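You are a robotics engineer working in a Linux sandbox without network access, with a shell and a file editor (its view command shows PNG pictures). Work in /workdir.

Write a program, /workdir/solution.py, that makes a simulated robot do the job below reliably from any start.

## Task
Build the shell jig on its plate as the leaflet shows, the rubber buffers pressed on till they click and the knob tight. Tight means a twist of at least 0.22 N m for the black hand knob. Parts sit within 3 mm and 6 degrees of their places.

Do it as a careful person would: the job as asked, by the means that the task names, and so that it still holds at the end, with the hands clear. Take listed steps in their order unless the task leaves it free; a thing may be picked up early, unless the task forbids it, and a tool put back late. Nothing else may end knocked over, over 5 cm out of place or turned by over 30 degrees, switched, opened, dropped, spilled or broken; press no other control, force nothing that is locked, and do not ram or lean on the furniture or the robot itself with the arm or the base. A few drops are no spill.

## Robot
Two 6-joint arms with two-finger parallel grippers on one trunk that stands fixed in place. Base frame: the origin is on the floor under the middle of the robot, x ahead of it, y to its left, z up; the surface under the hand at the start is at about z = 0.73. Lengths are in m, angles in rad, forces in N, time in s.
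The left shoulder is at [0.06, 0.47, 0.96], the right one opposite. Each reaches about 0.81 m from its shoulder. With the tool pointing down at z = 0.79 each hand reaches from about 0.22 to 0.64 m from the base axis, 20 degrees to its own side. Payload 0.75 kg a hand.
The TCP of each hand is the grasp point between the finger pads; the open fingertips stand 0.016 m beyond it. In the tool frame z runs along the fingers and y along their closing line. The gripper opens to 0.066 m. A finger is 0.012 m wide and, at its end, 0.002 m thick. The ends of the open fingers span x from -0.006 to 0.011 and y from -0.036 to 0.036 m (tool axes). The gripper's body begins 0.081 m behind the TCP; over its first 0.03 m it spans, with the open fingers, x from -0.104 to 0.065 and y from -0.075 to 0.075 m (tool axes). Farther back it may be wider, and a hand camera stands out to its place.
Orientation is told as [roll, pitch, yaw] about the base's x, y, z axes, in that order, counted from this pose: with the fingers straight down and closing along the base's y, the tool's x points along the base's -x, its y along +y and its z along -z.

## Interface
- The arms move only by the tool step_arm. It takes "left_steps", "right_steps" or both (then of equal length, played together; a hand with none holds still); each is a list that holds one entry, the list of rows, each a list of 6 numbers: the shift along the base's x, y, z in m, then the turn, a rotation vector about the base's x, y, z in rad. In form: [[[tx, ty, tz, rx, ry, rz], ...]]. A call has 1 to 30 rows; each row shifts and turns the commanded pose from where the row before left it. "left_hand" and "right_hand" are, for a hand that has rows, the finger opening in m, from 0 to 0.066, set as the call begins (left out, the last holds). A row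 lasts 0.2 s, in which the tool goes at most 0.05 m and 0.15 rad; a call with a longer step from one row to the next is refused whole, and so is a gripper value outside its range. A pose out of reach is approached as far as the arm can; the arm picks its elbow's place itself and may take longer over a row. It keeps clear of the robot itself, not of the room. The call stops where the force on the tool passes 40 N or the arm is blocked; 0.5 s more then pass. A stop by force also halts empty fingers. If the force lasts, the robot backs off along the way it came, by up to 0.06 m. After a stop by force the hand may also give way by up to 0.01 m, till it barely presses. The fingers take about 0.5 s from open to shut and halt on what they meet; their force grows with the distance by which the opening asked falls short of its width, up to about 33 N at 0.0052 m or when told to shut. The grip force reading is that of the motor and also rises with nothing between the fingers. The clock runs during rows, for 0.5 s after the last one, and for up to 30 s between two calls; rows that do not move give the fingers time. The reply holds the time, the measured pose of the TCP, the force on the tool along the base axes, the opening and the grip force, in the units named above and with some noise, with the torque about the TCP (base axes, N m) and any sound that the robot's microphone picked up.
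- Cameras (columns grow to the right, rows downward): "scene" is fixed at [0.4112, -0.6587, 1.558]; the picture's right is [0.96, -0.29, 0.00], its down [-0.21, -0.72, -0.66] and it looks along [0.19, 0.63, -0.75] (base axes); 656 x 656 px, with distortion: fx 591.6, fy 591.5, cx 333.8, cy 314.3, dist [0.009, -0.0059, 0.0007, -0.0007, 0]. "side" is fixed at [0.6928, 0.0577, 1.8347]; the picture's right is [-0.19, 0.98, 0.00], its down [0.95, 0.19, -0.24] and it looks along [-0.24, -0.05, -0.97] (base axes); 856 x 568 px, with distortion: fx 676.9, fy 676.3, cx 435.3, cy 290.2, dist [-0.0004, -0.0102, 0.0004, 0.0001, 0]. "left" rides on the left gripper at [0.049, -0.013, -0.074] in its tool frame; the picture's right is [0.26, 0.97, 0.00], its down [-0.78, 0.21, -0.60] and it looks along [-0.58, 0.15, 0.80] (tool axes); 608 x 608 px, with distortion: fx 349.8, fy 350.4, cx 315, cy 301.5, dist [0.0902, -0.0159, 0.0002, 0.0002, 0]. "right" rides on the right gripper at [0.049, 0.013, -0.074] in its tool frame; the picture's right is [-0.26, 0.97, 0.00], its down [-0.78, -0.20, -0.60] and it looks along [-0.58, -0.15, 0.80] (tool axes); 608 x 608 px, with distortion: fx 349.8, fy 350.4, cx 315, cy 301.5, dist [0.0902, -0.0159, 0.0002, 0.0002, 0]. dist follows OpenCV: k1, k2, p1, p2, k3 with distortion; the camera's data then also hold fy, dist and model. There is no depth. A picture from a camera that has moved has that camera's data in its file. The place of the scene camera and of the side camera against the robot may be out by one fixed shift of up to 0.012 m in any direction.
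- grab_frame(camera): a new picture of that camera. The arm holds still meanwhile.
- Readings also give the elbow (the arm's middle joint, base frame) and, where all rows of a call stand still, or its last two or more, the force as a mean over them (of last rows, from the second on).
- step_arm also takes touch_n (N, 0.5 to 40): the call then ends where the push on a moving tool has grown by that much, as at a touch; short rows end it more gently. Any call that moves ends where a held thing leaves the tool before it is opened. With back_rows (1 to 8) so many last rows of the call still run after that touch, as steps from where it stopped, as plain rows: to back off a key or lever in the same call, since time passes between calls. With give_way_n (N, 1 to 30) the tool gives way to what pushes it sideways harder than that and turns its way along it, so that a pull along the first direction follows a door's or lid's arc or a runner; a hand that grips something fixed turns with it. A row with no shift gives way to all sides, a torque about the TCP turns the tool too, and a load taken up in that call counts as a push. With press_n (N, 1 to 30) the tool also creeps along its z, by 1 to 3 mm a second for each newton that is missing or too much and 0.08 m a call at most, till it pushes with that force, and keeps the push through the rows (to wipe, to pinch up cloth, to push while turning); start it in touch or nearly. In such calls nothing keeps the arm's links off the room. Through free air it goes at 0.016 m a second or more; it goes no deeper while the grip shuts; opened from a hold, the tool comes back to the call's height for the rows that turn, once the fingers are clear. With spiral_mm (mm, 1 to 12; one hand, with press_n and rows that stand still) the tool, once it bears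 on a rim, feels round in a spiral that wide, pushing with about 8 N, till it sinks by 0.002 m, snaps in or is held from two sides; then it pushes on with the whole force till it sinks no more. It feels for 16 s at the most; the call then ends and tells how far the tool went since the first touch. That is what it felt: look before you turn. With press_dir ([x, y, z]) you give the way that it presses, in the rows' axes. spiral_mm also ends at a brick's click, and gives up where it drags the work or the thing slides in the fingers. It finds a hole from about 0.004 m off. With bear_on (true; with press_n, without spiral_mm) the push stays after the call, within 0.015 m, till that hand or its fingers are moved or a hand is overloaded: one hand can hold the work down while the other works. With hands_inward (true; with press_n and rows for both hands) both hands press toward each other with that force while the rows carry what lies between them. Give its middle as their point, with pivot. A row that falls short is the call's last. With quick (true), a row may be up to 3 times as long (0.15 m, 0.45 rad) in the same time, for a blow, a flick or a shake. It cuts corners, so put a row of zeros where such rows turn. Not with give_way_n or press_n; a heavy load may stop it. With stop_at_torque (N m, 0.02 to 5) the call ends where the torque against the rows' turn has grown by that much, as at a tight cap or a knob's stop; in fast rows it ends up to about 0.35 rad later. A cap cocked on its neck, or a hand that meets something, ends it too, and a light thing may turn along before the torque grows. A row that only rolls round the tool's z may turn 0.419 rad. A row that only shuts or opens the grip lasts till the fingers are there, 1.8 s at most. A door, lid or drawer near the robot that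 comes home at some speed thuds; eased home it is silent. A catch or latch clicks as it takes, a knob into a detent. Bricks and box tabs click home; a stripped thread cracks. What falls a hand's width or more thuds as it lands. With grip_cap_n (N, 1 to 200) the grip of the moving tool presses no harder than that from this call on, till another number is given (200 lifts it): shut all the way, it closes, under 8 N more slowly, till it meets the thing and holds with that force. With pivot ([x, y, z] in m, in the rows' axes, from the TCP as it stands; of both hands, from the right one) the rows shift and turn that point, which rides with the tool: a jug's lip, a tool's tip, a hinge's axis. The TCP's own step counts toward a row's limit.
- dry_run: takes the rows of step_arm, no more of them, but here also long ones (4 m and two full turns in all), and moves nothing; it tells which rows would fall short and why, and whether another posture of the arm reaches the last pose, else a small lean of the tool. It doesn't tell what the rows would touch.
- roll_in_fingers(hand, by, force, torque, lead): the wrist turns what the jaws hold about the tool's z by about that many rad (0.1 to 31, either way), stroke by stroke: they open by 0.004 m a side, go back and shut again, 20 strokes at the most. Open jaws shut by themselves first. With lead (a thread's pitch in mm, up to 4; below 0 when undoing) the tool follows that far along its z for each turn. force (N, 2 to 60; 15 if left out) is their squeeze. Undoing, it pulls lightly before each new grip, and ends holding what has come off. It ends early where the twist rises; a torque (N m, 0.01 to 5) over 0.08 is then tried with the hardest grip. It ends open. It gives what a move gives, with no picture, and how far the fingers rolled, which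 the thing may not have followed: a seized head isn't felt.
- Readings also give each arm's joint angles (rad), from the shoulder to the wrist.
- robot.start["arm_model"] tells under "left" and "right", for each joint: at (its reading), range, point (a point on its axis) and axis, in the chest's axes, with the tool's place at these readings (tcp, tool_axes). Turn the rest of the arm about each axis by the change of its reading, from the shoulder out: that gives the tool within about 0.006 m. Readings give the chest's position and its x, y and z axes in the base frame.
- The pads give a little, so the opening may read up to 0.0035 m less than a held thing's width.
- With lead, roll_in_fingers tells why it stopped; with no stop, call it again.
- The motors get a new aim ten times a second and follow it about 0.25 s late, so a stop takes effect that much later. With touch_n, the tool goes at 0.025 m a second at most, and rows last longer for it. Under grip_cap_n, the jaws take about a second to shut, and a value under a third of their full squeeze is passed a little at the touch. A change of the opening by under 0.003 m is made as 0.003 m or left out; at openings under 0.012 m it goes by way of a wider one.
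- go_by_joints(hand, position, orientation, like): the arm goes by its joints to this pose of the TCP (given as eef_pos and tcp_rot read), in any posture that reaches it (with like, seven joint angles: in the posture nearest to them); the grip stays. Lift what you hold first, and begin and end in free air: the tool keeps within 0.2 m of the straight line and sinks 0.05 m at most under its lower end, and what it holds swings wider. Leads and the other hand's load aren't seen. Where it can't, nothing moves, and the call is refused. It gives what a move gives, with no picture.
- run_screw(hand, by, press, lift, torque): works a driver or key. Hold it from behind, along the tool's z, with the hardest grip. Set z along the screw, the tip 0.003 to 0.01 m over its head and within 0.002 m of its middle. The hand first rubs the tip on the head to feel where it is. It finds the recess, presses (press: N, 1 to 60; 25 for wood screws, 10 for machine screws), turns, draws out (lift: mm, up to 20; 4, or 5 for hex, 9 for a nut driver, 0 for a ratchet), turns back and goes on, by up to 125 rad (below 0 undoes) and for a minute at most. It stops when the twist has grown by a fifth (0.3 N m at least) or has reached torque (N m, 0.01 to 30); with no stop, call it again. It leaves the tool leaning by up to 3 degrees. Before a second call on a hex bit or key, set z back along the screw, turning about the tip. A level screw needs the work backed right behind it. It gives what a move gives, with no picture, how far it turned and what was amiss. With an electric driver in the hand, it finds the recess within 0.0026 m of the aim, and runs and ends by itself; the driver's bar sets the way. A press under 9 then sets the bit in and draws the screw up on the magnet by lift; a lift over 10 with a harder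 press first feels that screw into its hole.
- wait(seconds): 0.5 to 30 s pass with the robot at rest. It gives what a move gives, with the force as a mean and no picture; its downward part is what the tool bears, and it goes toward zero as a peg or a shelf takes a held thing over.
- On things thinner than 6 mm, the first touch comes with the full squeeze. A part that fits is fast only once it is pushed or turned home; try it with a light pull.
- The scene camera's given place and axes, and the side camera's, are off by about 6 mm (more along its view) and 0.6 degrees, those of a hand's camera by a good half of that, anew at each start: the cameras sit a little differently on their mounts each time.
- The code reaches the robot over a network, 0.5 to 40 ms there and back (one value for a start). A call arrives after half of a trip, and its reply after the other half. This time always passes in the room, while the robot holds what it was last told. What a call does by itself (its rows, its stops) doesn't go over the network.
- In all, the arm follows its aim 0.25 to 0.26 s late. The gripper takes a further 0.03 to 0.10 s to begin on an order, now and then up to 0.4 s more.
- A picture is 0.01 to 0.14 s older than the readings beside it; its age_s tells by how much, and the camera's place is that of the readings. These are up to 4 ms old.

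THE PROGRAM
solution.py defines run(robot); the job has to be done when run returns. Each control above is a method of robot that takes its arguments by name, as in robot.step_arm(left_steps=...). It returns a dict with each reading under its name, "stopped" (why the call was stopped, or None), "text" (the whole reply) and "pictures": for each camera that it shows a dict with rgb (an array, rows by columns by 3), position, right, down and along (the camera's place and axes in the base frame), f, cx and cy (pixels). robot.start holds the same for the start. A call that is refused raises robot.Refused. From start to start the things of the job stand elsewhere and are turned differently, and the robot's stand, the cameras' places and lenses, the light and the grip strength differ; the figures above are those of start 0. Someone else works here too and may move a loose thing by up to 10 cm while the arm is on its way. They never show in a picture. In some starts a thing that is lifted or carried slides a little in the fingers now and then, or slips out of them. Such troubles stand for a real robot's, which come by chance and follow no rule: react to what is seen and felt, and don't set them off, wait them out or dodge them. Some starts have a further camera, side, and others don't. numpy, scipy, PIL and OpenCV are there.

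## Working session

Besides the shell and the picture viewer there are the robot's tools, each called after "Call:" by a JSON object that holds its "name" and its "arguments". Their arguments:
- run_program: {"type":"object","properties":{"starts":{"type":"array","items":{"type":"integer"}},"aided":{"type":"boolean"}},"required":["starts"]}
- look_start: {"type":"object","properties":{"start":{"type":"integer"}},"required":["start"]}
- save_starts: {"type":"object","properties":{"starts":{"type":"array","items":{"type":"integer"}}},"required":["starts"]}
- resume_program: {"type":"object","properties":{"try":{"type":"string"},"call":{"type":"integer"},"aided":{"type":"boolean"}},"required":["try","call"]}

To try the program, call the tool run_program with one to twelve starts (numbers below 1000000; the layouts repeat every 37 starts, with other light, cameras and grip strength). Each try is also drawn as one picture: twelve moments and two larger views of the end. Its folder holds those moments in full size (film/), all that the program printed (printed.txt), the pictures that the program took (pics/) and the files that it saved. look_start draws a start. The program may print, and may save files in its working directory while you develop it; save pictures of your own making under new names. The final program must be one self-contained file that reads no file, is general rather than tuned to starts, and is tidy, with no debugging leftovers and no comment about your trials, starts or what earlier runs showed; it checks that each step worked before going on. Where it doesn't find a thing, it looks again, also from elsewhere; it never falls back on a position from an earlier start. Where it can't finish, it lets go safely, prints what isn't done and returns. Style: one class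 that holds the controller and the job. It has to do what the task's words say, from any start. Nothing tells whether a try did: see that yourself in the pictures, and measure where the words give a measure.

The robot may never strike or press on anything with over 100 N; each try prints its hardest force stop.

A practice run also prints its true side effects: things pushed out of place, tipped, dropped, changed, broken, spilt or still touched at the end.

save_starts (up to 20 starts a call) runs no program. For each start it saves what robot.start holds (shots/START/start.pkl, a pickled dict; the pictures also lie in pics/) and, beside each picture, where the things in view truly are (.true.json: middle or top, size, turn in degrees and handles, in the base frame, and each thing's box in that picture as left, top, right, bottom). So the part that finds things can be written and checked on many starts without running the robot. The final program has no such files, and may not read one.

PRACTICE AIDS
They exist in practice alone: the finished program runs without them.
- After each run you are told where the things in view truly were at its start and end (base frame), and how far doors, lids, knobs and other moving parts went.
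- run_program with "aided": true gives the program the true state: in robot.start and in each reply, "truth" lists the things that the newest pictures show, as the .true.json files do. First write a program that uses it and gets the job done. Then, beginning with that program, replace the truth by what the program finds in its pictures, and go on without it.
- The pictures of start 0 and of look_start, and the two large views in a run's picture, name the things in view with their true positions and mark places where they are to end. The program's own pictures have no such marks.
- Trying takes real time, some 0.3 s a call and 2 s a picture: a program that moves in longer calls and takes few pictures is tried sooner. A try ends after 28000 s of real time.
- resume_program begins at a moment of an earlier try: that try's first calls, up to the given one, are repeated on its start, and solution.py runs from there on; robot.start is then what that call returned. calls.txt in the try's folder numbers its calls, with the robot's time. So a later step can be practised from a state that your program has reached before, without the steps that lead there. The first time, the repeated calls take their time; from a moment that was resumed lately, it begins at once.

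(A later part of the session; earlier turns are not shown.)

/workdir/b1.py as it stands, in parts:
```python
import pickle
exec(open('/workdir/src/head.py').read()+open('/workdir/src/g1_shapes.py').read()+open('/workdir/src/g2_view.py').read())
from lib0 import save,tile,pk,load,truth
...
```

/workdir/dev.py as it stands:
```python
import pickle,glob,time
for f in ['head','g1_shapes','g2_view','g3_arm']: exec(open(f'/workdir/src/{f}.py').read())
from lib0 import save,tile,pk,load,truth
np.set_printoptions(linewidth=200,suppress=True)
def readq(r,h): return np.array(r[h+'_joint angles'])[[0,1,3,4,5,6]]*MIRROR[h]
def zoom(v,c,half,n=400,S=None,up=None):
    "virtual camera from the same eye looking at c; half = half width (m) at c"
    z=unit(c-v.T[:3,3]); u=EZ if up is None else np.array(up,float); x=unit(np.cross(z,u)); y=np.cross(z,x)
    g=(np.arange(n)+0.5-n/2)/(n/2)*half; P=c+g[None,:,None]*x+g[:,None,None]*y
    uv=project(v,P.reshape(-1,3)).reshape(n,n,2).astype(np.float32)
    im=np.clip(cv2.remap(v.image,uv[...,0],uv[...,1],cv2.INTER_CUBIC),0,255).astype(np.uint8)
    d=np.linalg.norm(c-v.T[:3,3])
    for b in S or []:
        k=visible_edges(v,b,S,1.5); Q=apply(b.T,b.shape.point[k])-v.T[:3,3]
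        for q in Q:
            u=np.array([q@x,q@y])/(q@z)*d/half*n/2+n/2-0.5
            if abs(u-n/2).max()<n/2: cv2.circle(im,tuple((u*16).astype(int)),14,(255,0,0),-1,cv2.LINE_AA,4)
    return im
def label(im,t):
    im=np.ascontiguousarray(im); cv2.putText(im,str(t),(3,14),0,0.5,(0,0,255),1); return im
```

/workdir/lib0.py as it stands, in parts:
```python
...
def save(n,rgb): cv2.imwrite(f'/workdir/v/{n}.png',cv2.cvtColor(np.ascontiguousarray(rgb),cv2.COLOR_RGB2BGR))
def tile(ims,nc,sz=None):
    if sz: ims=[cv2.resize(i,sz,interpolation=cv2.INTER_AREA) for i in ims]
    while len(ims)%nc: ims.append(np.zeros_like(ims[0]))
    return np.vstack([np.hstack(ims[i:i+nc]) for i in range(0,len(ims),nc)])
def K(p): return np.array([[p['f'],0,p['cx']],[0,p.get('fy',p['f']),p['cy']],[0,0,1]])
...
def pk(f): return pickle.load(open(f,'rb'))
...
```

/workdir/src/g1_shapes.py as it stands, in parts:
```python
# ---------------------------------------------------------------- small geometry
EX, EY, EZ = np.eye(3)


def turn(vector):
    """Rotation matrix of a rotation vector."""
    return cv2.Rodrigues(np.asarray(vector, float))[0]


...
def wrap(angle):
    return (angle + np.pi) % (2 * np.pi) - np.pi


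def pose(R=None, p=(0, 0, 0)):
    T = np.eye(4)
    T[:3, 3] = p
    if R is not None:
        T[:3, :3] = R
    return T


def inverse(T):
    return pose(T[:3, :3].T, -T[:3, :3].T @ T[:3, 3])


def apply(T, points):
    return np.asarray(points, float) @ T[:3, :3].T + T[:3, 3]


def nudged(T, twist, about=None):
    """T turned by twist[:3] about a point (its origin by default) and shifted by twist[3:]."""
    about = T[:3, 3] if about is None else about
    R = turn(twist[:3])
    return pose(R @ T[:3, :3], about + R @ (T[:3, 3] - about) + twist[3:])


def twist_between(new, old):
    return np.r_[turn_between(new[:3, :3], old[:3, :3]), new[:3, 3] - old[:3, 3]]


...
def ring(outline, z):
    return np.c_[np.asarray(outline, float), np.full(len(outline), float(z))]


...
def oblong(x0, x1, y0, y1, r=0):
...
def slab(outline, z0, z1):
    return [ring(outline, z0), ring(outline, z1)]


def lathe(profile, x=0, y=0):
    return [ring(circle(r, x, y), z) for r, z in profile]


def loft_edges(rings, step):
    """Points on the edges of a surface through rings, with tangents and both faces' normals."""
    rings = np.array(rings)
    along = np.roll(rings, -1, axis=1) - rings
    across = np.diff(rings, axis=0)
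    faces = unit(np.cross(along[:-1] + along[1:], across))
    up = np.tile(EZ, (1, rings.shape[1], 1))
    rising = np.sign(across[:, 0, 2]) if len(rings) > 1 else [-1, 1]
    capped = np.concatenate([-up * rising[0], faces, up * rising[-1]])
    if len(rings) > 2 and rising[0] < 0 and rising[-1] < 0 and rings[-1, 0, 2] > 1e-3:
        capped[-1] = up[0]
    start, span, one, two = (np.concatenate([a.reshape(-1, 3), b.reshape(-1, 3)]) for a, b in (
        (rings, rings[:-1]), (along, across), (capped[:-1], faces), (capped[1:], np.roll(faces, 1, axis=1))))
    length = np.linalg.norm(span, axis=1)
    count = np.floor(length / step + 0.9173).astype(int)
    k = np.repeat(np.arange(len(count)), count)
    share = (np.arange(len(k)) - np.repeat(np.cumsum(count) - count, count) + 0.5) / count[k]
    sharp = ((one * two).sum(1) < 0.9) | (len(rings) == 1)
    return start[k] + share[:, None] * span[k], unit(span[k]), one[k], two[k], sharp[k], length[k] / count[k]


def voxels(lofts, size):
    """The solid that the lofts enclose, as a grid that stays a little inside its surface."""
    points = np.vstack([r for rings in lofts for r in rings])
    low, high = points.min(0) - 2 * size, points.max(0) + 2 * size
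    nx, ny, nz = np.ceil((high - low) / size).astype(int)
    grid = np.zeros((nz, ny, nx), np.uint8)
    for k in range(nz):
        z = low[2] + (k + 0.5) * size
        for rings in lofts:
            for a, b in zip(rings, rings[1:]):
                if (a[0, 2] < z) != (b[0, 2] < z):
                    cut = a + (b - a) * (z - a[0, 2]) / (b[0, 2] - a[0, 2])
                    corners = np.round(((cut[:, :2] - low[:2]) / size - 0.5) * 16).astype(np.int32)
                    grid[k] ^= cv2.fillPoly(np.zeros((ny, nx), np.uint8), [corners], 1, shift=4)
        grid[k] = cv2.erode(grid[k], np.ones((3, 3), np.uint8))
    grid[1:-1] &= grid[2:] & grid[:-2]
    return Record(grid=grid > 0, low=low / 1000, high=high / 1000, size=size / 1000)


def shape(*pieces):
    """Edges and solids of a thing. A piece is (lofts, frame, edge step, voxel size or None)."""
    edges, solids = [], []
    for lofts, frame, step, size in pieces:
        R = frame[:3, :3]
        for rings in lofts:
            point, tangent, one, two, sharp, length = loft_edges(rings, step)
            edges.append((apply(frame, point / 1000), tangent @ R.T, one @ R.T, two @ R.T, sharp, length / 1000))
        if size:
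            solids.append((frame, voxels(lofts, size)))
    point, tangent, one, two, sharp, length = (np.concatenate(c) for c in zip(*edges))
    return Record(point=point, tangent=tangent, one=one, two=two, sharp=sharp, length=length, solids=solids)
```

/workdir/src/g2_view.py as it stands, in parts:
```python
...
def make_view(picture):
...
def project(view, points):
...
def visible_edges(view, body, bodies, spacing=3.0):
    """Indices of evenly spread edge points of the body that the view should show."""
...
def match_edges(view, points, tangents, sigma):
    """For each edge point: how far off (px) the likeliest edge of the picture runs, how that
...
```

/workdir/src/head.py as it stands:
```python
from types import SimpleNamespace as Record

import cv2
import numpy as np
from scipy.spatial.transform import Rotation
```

View /workdir/v/a.png

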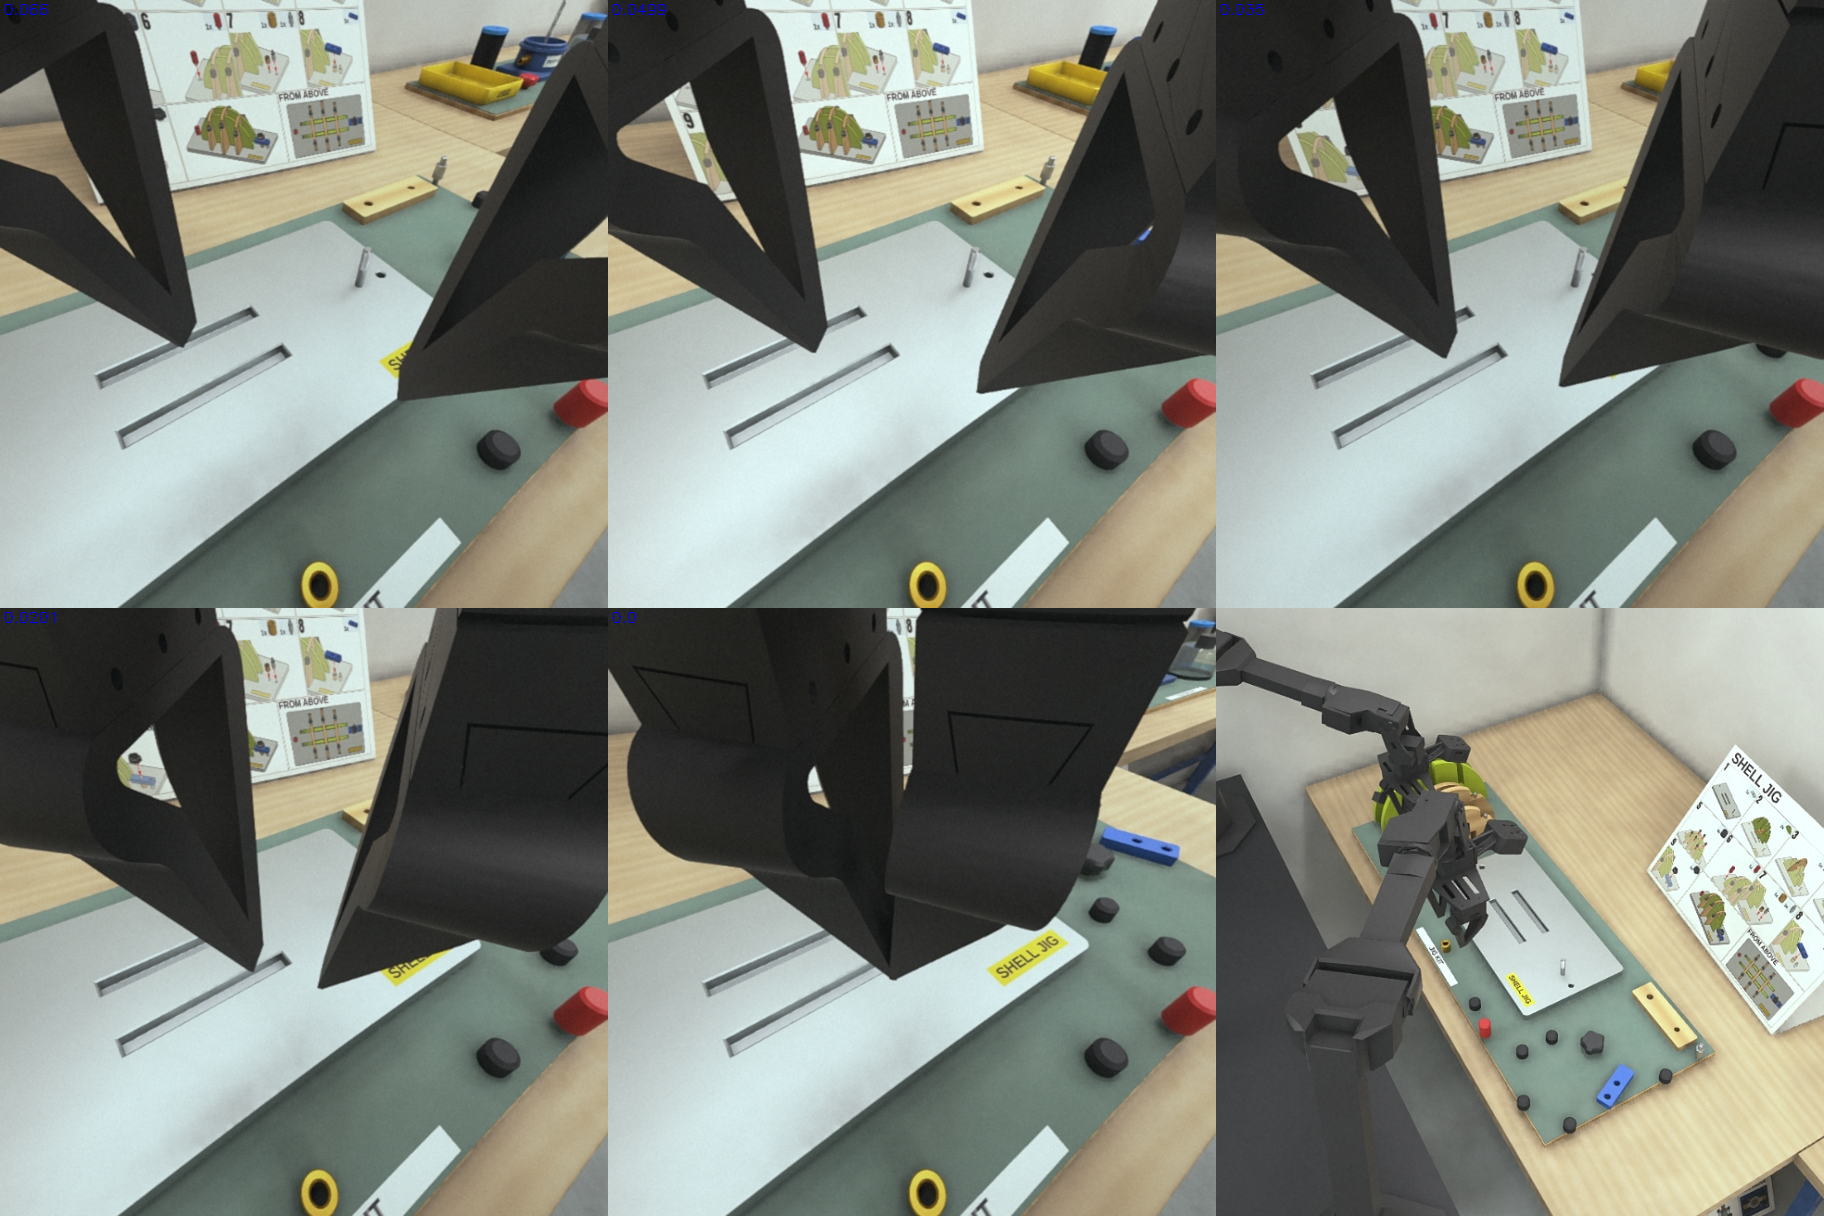

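```bash
cd /workdir; df -h . | tail -1
python3 - <<'E'
s=open('src/g1_shapes.py').read()
s=s.replace("EX, EY, EZ = np.eye(3)\n","EX, EY, EZ = np.eye(3)\nSTILL = np.eye(4)\n")
s=s.replace("""    if len(rings) > 2 and rising[0] < 0 and rising[-1] < 0 and rings[-1, 0, 2] > 1e-3:
        capped[-1] = up[0]
""","")
s=s.replace("""    return Record(grid=grid > 0, low=low / 1000, high=high / 1000, size=size / 1000)
""","""    return Record(grid=grid > 0, low=low / 1000, high=high / 1000, size=size / 1000)


def thinned(points, size):
    cells = np.round(points / size).astype(np.int64)
    return points[np.unique(cells @ (1 << 40, 1 << 20, 1), return_index=True)[1]]
""")
s=s.replace('''    """Edges and solids of a thing. A piece is (lofts, frame, edge step, voxel size or None)."""
    edges, solids = [], []''','''    """Edges, solids and skin of a thing. A piece is (lofts, frame, edge step, voxel size or None)."""
    edges, solids, skin = [], [], []''')
s=s.replace("""        if size:
            solids.append((frame, voxels(lofts, size)))
""","""        if size:
            solid = voxels(lofts, size)
            cells = np.argwhere(solid.grid & ~ndimage.binary_erosion(solid.grid))[:, ::-1]
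            solids.append((frame, solid))
            skin.append(apply(frame, solid.low + (cells + 0.5) * solid.size))
""")
s=s.replace("""    return Record(point=point, tangent=tangent, one=one, two=two, sharp=sharp, length=length, solids=solids)""",
"""    return Record(point=point, tangent=tangent, one=one, two=two, sharp=sharp, length=length, solids=solids,
                  skin=thinned(np.vstack([point] + skin), 0.0007), outline=thinned(point, 0.003))""")
open('src/g1_shapes.py','w').write(s)
s=open('src/head.py').read().replace("from scipy.spatial","from scipy import ndimage\nfrom scipy.spatial"); open('src/head.py','w').write(s)
E
cat >> src/g2_view.py <<'E'


def edge_points(view, movers, bodies, spacing=3.0):
    picks = [(body, visible_edges(view, body, bodies, spacing)) for body in movers]
    return (np.vstack([apply(body.T, body.shape.point[k]) for body, k in picks]),
            np.vstack([body.shape.tangent[k] @ body.T[:3, :3].T for body, k in picks]))


def as_if_moved(view, motion):
    """The view in which things look as if they had made the motion."""
    return Record(**{**vars(view), 'T': inverse(motion) @ view.T})


def align(view, movers, bodies, centre, spread, reach, motion=STILL):
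    """The motion that lays the movers' edges on the picture's. `spread` is its covariance beforehand,
    as a twist about `centre`; `reach` is how far (px) edges are sought at first."""
    stiffness = np.linalg.inv(spread)
    coarse = np.geomspace(max(reach, 1.2), 1.2, 2 + int(4 * np.log(max(reach, 1.2))))
    for sigmas in (coarse, (1.2, 0.8, 0.8)):
        points, tangents = edge_points(as_if_moved(view, motion), movers, bodies)
        if len(points) < 8:
            return Record(motion=STILL, spread=spread, score=0.0, count=0)
        for sigma in sigmas:
            off, slope, trust = match_edges(as_if_moved(view, motion), points, tangents, sigma)
            rows = np.c_[np.cross(points - centre, slope), slope]
            weight = trust / ((2.5 * sigma) ** 2 + (slope ** 2).sum(1) * 0.0005 ** 2)
            known = stiffness + rows.T @ (rows * weight[:, None])
            twist = twist_between(motion @ pose(p=centre), pose(p=centre))
            motion = motion @ nudged(STILL, np.linalg.solve(known, rows.T @ (weight * off) - stiffness @ twist), centre)
    return Record(motion=motion, spread=np.linalg.inv(known), score=trust.mean(), count=len(points))


def edge_maps(view):
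    """For twelve directions, how near each pixel is to an edge across that direction."""
    smooth = cv2.GaussianBlur(view.image, (0, 0), 1.0)
    gx, gy = cv2.Sobel(smooth, cv2.CV_32F, 1, 0) / 8, cv2.Sobel(smooth, cv2.CV_32F, 0, 1) / 8
    maps = []
    for a in np.arange(12) * np.pi / 12:
        across = np.linalg.norm(gx * np.cos(a) + gy * np.sin(a), axis=2)
        edge = np.maximum(across - 2 * np.linalg.norm(gy * np.cos(a) - gx * np.sin(a), axis=2), 0)
        edge = cv2.dilate(edge / (edge + 4) * ~view.hidden, np.ones((5, 5)))
        maps.append(np.pad(cv2.GaussianBlur(edge, (0, 0), 2.5), 1))
    return np.array(maps)


def search(view, movers, bodies, centre, spread, tries):
    """Like `align`, for a motion that may be large: the likeliest of many are followed up."""
    points, tangents = edge_points(view, movers, bodies, 12)
    along = project(view, points + 1e-4 * tangents) - project(view, points)
    direction = np.round(np.arctan2(along[:, 0], -along[:, 1]) * 12 / np.pi).astype(int) % 12
    twists = np.random.default_rng(0).multivariate_normal(np.zeros(6), 1.5 * spread, tries)
    maps, scores = edge_maps(view), []
    for some in np.array_split(twists, tries // 500):
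        moved = (points - centre) @ Rotation.from_rotvec(some[:, :3]).as_matrix().transpose(0, 2, 1)
        pixels = project(view, (moved + centre + some[:, None, 3:]).reshape(-1, 3)).reshape(len(some), -1, 2)
        u, v = np.clip(pixels + 1.5, 0, np.array(maps.shape[:0:-1]) - 1).astype(int).transpose(2, 0, 1)
        scores.append(maps[direction, v, u].sum(1))
    fits = [align(view, movers, bodies, centre, spread, 7, nudged(STILL, twists[k], centre))
            for k in np.argsort(-np.concatenate(scores))[:6]]
    return max(fits, key=lambda fit: fit.score ** 2 * fit.count)
E
cat > src/g4_things.py <<'E'
# ---------------------------------------------------------------- the kit (mm)
# The board's frame lies on the mat under the middle of the jig; a part's lies in the middle of its foot.
MAT, MAT_THICK = (-176.5, 138.5, -404.5, 405), 12
PLATE, PLATE_TOP = (-100, 100, -203.3, 170.2), 14.7
BLOCK, BLOCK_TOP = (84.9, 124.7, -375.2, -245.5), 11.7
POST_Y, STUD_Y, PIN_Y, STUD_HIGH = 148.2, -158.3, -186.3, 41.3
SLOT_X, RIB_Y, PEG_X = 24, 62, 56
SHELF = {'low rib': 72.1, 'tall rib': 94.9}
RACK = ('low rib', 'tall rib', 'low rib', 'long rib', 'long rib')
RACK_X, RACK_Y, RACK_PITCH = -10, 216, 43
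SHELL = (98, 125, 135)
UPRIGHT = pose(turn(EX * np.pi / 2))


def bore(r, x, y, top, bottom, chamfer=1.2):
    return lathe([(r + chamfer, top), (r, top - chamfer), (r, bottom)], x, y)


def board_shape():
    plate = [slab(oblong(*PLATE, 8), 0, PLATE_TOP), bore(5.2, 0, POST_Y, PLATE_TOP, 4),
             bore(4.2, 0, PIN_Y, PLATE_TOP, 4)]
    for x in (-SLOT_X, SLOT_X):
        plate.append([ring(oblong(x - 6.4 - wider, x + 6.4 + wider, -60.6 - wider, 60.6 + wider), PLATE_TOP - deep)
                      for wider, deep in ((1.2, 0), (0, 1.2), (0, 10.7))])
    block = [slab(oblong(*BLOCK, 3), 0, BLOCK_TOP), bore(5.2, 104, -270.8, BLOCK_TOP, 2, 0.1),
             bore(4.2, 104, -345.1, BLOCK_TOP, 2, 0.1)]
    stud = [lathe([(3.9, PLATE_TOP), (3.9, PLATE_TOP + STUD_HIGH - 1), (2.9, PLATE_TOP + STUD_HIGH)], 0, STUD_Y)]
    cheeks = [slab(oblong(-12, 12, -3.2, 3.2) + (RACK_X + x, RACK_Y + RACK_PITCH * k + y), 0, 21.5)
              for k in range(len(RACK)) for x in (-45, 45) for y in (-10.2, 10.2)]
    printed = [[ring(oblong(-88.9, -71, -187.9, -112.9), PLATE_TOP)], [ring(oblong(MAT[0], -162.3, -75.4, 75.4), 0)],
               [ring(oblong(*MAT), 0)]]
    return shape((plate, STILL, 1.5, 0.7), (block, STILL, 1.5, 0.7), (stud, STILL, 1.5, 0.5),
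                 (cheeks, STILL, 2, 0.8), (printed, STILL, 2, None))


def arc(wide, high, x0, x1, n):
    t = np.linspace(np.arccos(x0 / wide), np.arccos(x1 / wide), n)
    return np.c_[wide * np.cos(t), high * np.sin(t)]


def rib_piece(half):
    return [slab(np.vstack([half, half[::-1] * (-1, 1)]), -6, 6)], UPRIGHT, 2, 0.6


def long_rib_shape():
    wide, high = np.array(SHELL[1:]) * np.sqrt(1 - (SLOT_X / SHELL[0]) ** 2)
    slot, floor, chamfer = 6.3, 54.6, 3

    def lip(x, lower=0.0):
        return x, high * np.sqrt(1 - (x / wide) ** 2) - chamfer - lower

    return shape(rib_piece(np.vstack([
        [(60, -10), (60, 0)], arc(wide, high, wide, RIB_Y + slot + chamfer, 16),
        [lip(RIB_Y + slot, 1.5), (RIB_Y + slot, floor), (RIB_Y - slot, floor), lip(RIB_Y - slot)],
        arc(wide, high, RIB_Y - slot - chamfer, slot + chamfer, 8), [lip(slot), (slot, floor)]])))


def cross_rib_shape(kind, y):
    wide, high = np.array(SHELL[::2]) * np.sqrt(1 - (y / SHELL[1]) ** 2)
    shelf, slot, wall = SHELF[kind], 6.5, 43
    half = np.vstack([[(SLOT_X - slot, 0), (SLOT_X - slot, 55.8), (SLOT_X + slot, 55.8), (SLOT_X + slot, 0)],
                      arc(wide, high, wide, wide * np.sqrt(1 - (shelf / high) ** 2), 12), [(wall, shelf)],
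                      arc(wide, high, wall, 3, 9)])
    pegs = [lathe([(3.8, shelf), (3.8, shelf + 9), (2.8, shelf + 10)], x) for x in (-PEG_X, PEG_X)]
    return shape(rib_piece(half), (pegs, STILL, 1.5, 0.5))


def star(inset):
    a = np.arange(60) * np.pi / 30
    r = np.interp(np.abs(wrap(5 * a)), np.linspace(0, np.pi, 7), (19.7, 19.6, 19.2, 18.4, 17.5, 17.1, 16.9)) - inset
    return np.c_[r * np.cos(a), r * np.sin(a)]


def kit_shapes():
    def small(*lofts):
        return shape((lofts, STILL, 1, 0.4))

    return {
        'board': board_shape(),
        'long rib': long_rib_shape(),
        'tall rib': cross_rib_shape('tall rib', 0),
        'low rib': cross_rib_shape('low rib', RIB_Y),
        'buffer': small(lathe([(4, 10), (4, 0.5), (4.5, 0), (10, 0), (10, 14), (7, 17)])),
        'post': small(lathe([(4, 0), (5, 1), (5, 10), (10, 10), (10, 38), (8, 40)])),
        'pin': small(lathe([(3, 0), (4, 1), (4, 10), (7, 10), (7, 28), (4, 28), (4, 37), (3, 38)])),
        'sleeve': small(lathe([(9, 0), (9, 18)]), lathe([(5.4, 18), (4.4, 17), (4.4, 1), (5.4, 0)])),
        'strap': small(slab(oblong(-36.5, 36.5, -13, 13, 3), 0, 12),
                       bore(4.4, 3.5, 0, 12, 0), bore(4.4, -24.6, 0, 12, 0)),
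        'knob': small(lathe([(8.2, 0), (8.2, 9.3)]), [ring(star(0), 9.3), ring(star(0), 21.3), ring(star(2.7), 24)]),
    }


# ---------------------------------------------------------------- the hand (mm, tool frame)
OPEN = 0.066
# Cuts through a finger: z, x from and to, and y from and to, counted outward from its pad.
FINGER = ((17, -2.3, 7.7, 0, 1.75), (-30, -18.7, 17.2, 4.35, 22), (-42, -23, 30, 4, 26), (-52, -26, 34, 2, 27),
          (-81, -26, 34, 2, 27))


def finger_rings(sign, cuts=FINGER):
    return [ring(oblong(x0, x1, *sorted((sign * y0, sign * y1))), z) for z, x0, x1, y0, y1 in cuts[::-1]]


def finger_mask(view, hand, gap):
    """Which pixels of a hand's own camera its fingers fill."""
    mask = np.zeros(view.hidden.shape, np.uint8)
    for sign in (-1, 1):
        rings = finger_rings(sign, FINGER[:-1] + ((-68,) + FINGER[-1][1:],))
        for piece in zip(rings, rings[1:]):
            points = apply(hand, loft_edges(piece, 2)[0] / 1000 + sign * gap / 2 * EY)
            local = apply(inverse(view.T), points)
            pixels = project(view, points[local[:, 2] > 0.4 * np.linalg.norm(local, axis=1)])
            if len(pixels) > 2:
                cv2.fillConvexPoly(mask, cv2.convexHull(np.round(pixels).astype(np.int32)), 1)
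    return cv2.dilate(mask, np.ones((7, 7), np.uint8)) > 0
E
sed -i "s/'g3_arm'\]/'g3_arm','g4_things']/" dev.py
cat > t.py <<'E'
from dev import *
t=time.time(); K=kit_shapes(); print(time.time()-t,{k:(len(s.point),len(s.skin),len(s.outline)) for k,s in K.items()})
F,M,NOM=pk('fing.pkl'); ims=[]
for i in (29,31,32,33,65,66):
    d=pk(f'runs/007_start6/p{i:03d}.pkl'); v=make_view(d); h=d['cam']; v.T=M[6,h]; t=time.time(); m=finger_mask(v,STILL,d['read'][h+'_finger_gap']); 
    im=d['rgb'].copy(); im[m&~ndimage.binary_erosion(m,iterations=1)]=(255,0,0); ims.append(im[::-1,::-1])
print(time.time()-t)
save('a',tile(ims,3))
E
python3 t.py
```

```text
/dev/vda        252G  3.3G   78G   5% /
0.3298187255859375 {'board': (9604, 388612, 4147), 'long rib': (1458, 114712, 912), 'tall rib': (1810, 92268, 796), 'low rib': (1738, 70171, 732), 'buffer': (1440, 4958, 212), 'post': (1792, 7082, 340), 'pin': (1792, 4126, 184), 'sleeve': (1472, 5117, 208), 'strap': (1764, 13818, 282), 'knob': (1808, 9502, 342)}
0.0059375762939453125
```

View /workdir/v/a.png

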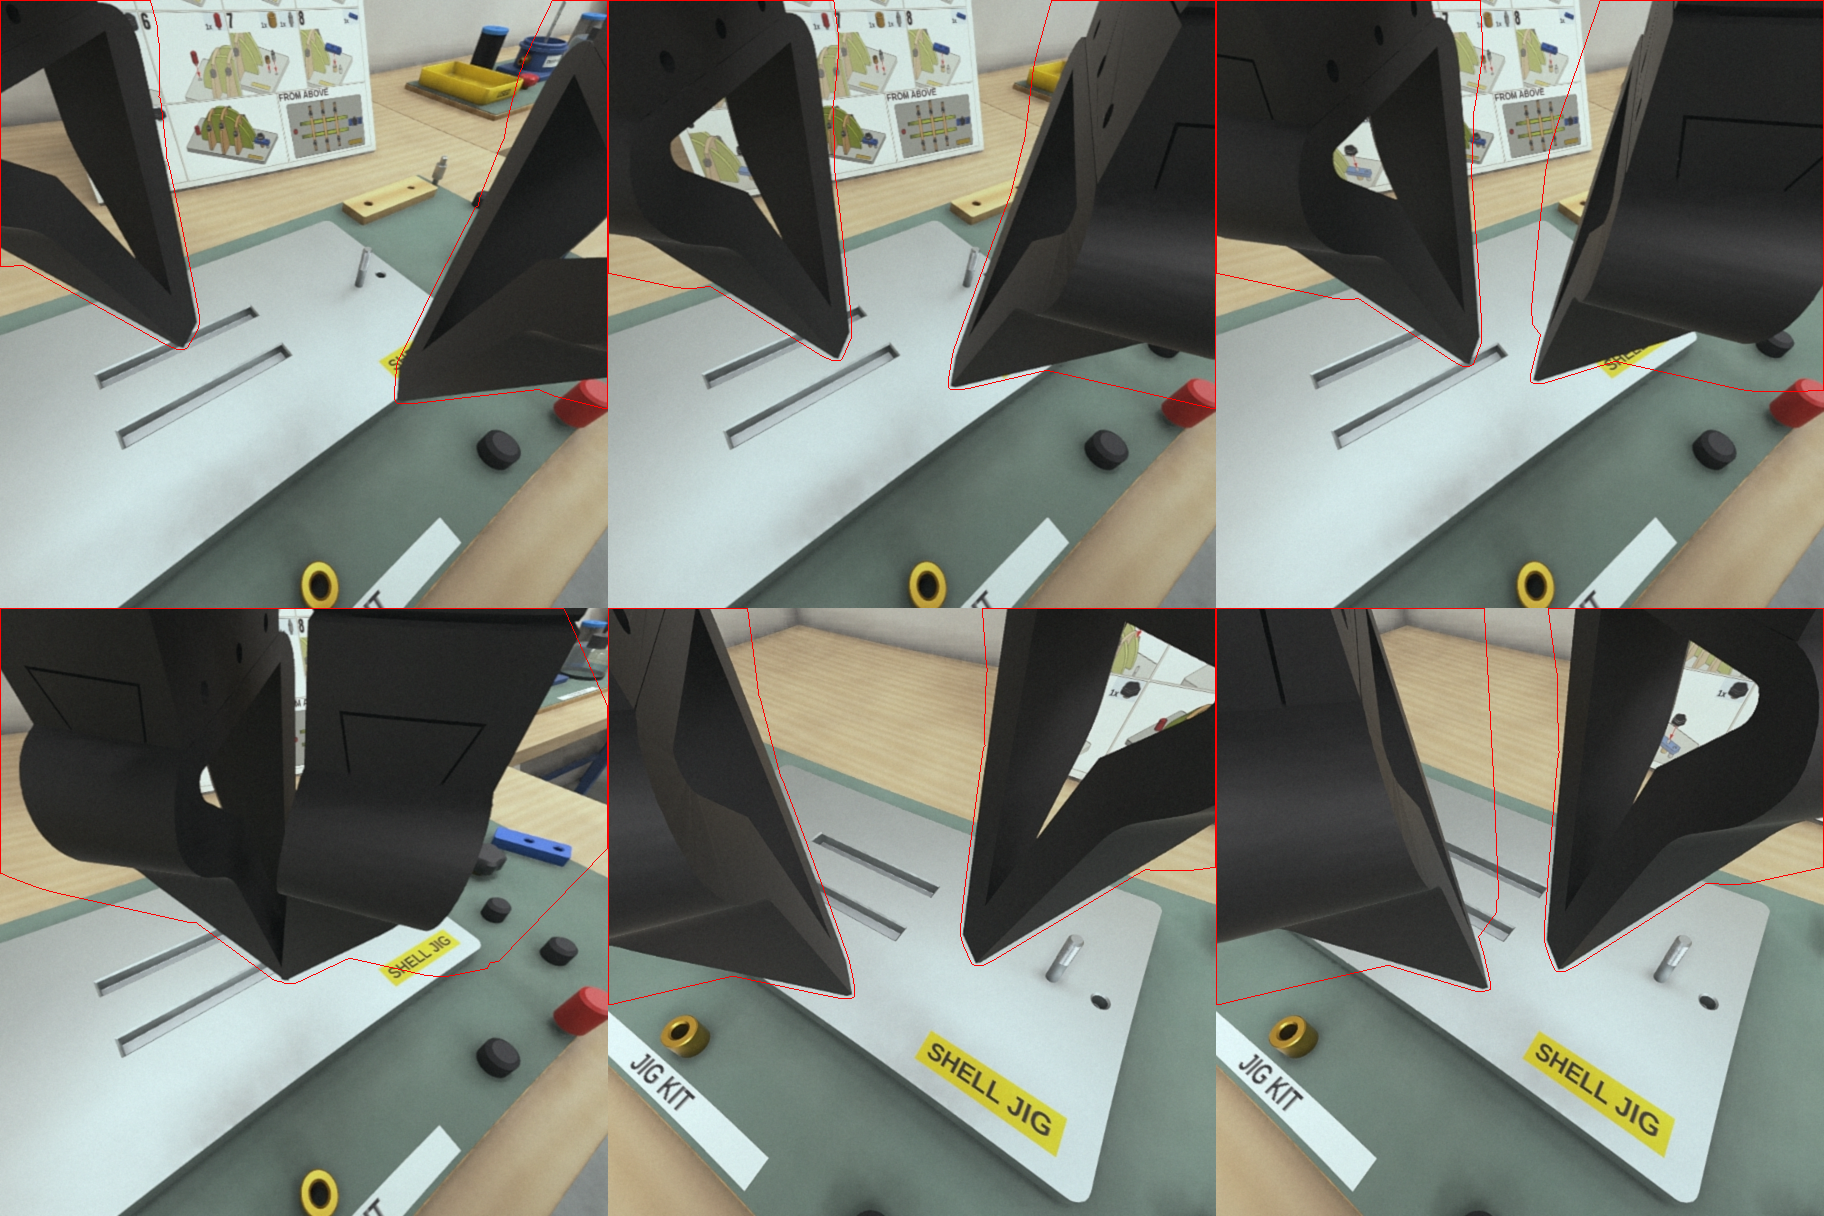

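```bash
cd /workdir; cat > t.py <<'E'
from dev import *
import dev
F,M,NOM=pk('fing.pkl'); V=[]
for i in (29,30,31,32,33,63,64,65,66,67):
    d=pk(f'runs/007_start6/p{i:03d}.pkl'); v=make_view(d); h=d['cam']; v.T=M[6,h]
    dark=cv2.morphologyEx((v.image.max(2)<80).astype(np.uint8),cv2.MORPH_OPEN,np.ones((5,5))); n,l,st,_=cv2.connectedComponentsWithStats(dark)
    m=np.isin(l,[k for k in range(1,n) if st[k,4]>8000]); V.append((v,d['read'][h+'_finger_gap'],m,d['rgb']))
x=np.array([-44,-23.5,25,5.6,24,-52,-24,32,6,23,-24,34,6,23.])
def setf(x): dev.FINGER=FINGER[:2]+(tuple(x[:5]),tuple(x[5:10]),(-81,)+tuple(x[10:]))
def cost(x):
    setf(x); c=0
    for v,g,m,_ in V:
        k=finger_mask(v,STILL,g); c+=8*(m&~k).sum()+(k&~m).sum()
    return c
best=cost(x)
for st in(2,2,1,1,0.5):
    for j in range(len(x)):
        for s in(st,-st):
            while True:
                y=x.copy(); y[j]+=s; c=cost(y)
                if c<best-60: best,x=c,y
                else: break
    print(best,x)
setf(x); ims=[]
for v,g,m,rgb in [V[k] for k in(0,2,3,4,8,9)]:
    m=finger_mask(v,STILL,g); im=rgb.copy(); im[m&~ndimage.binary_erosion(m,iterations=2)]=(255,0,0); ims.append(im[::-1,::-1])
save('a',tile(ims,3,(400,400)))
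E
python3 t.py
```

```text
178808 [-52.  -23.5  25.    5.6  24.  -52.  -22.   32.    6.   23.  -18.   30.    6.   29. ]
175659 [-54.  -23.5  25.    5.6  24.  -52.  -22.   32.    6.   21.  -16.   28.    6.   29. ]
164625 [-55.  -23.5  26.    6.6  24.  -52.  -22.   32.    6.   22.  -15.   19.    6.   29. ]
161646 [-55.  -24.5  26.    6.6  24.  -52.  -22.   32.    6.   22.  -14.   19.    6.   29. ]
161113 [-55.  -24.5  26.    6.6  24.  -51.5 -22.   32.    6.5  22.  -14.   19.    5.5  29. ]
```

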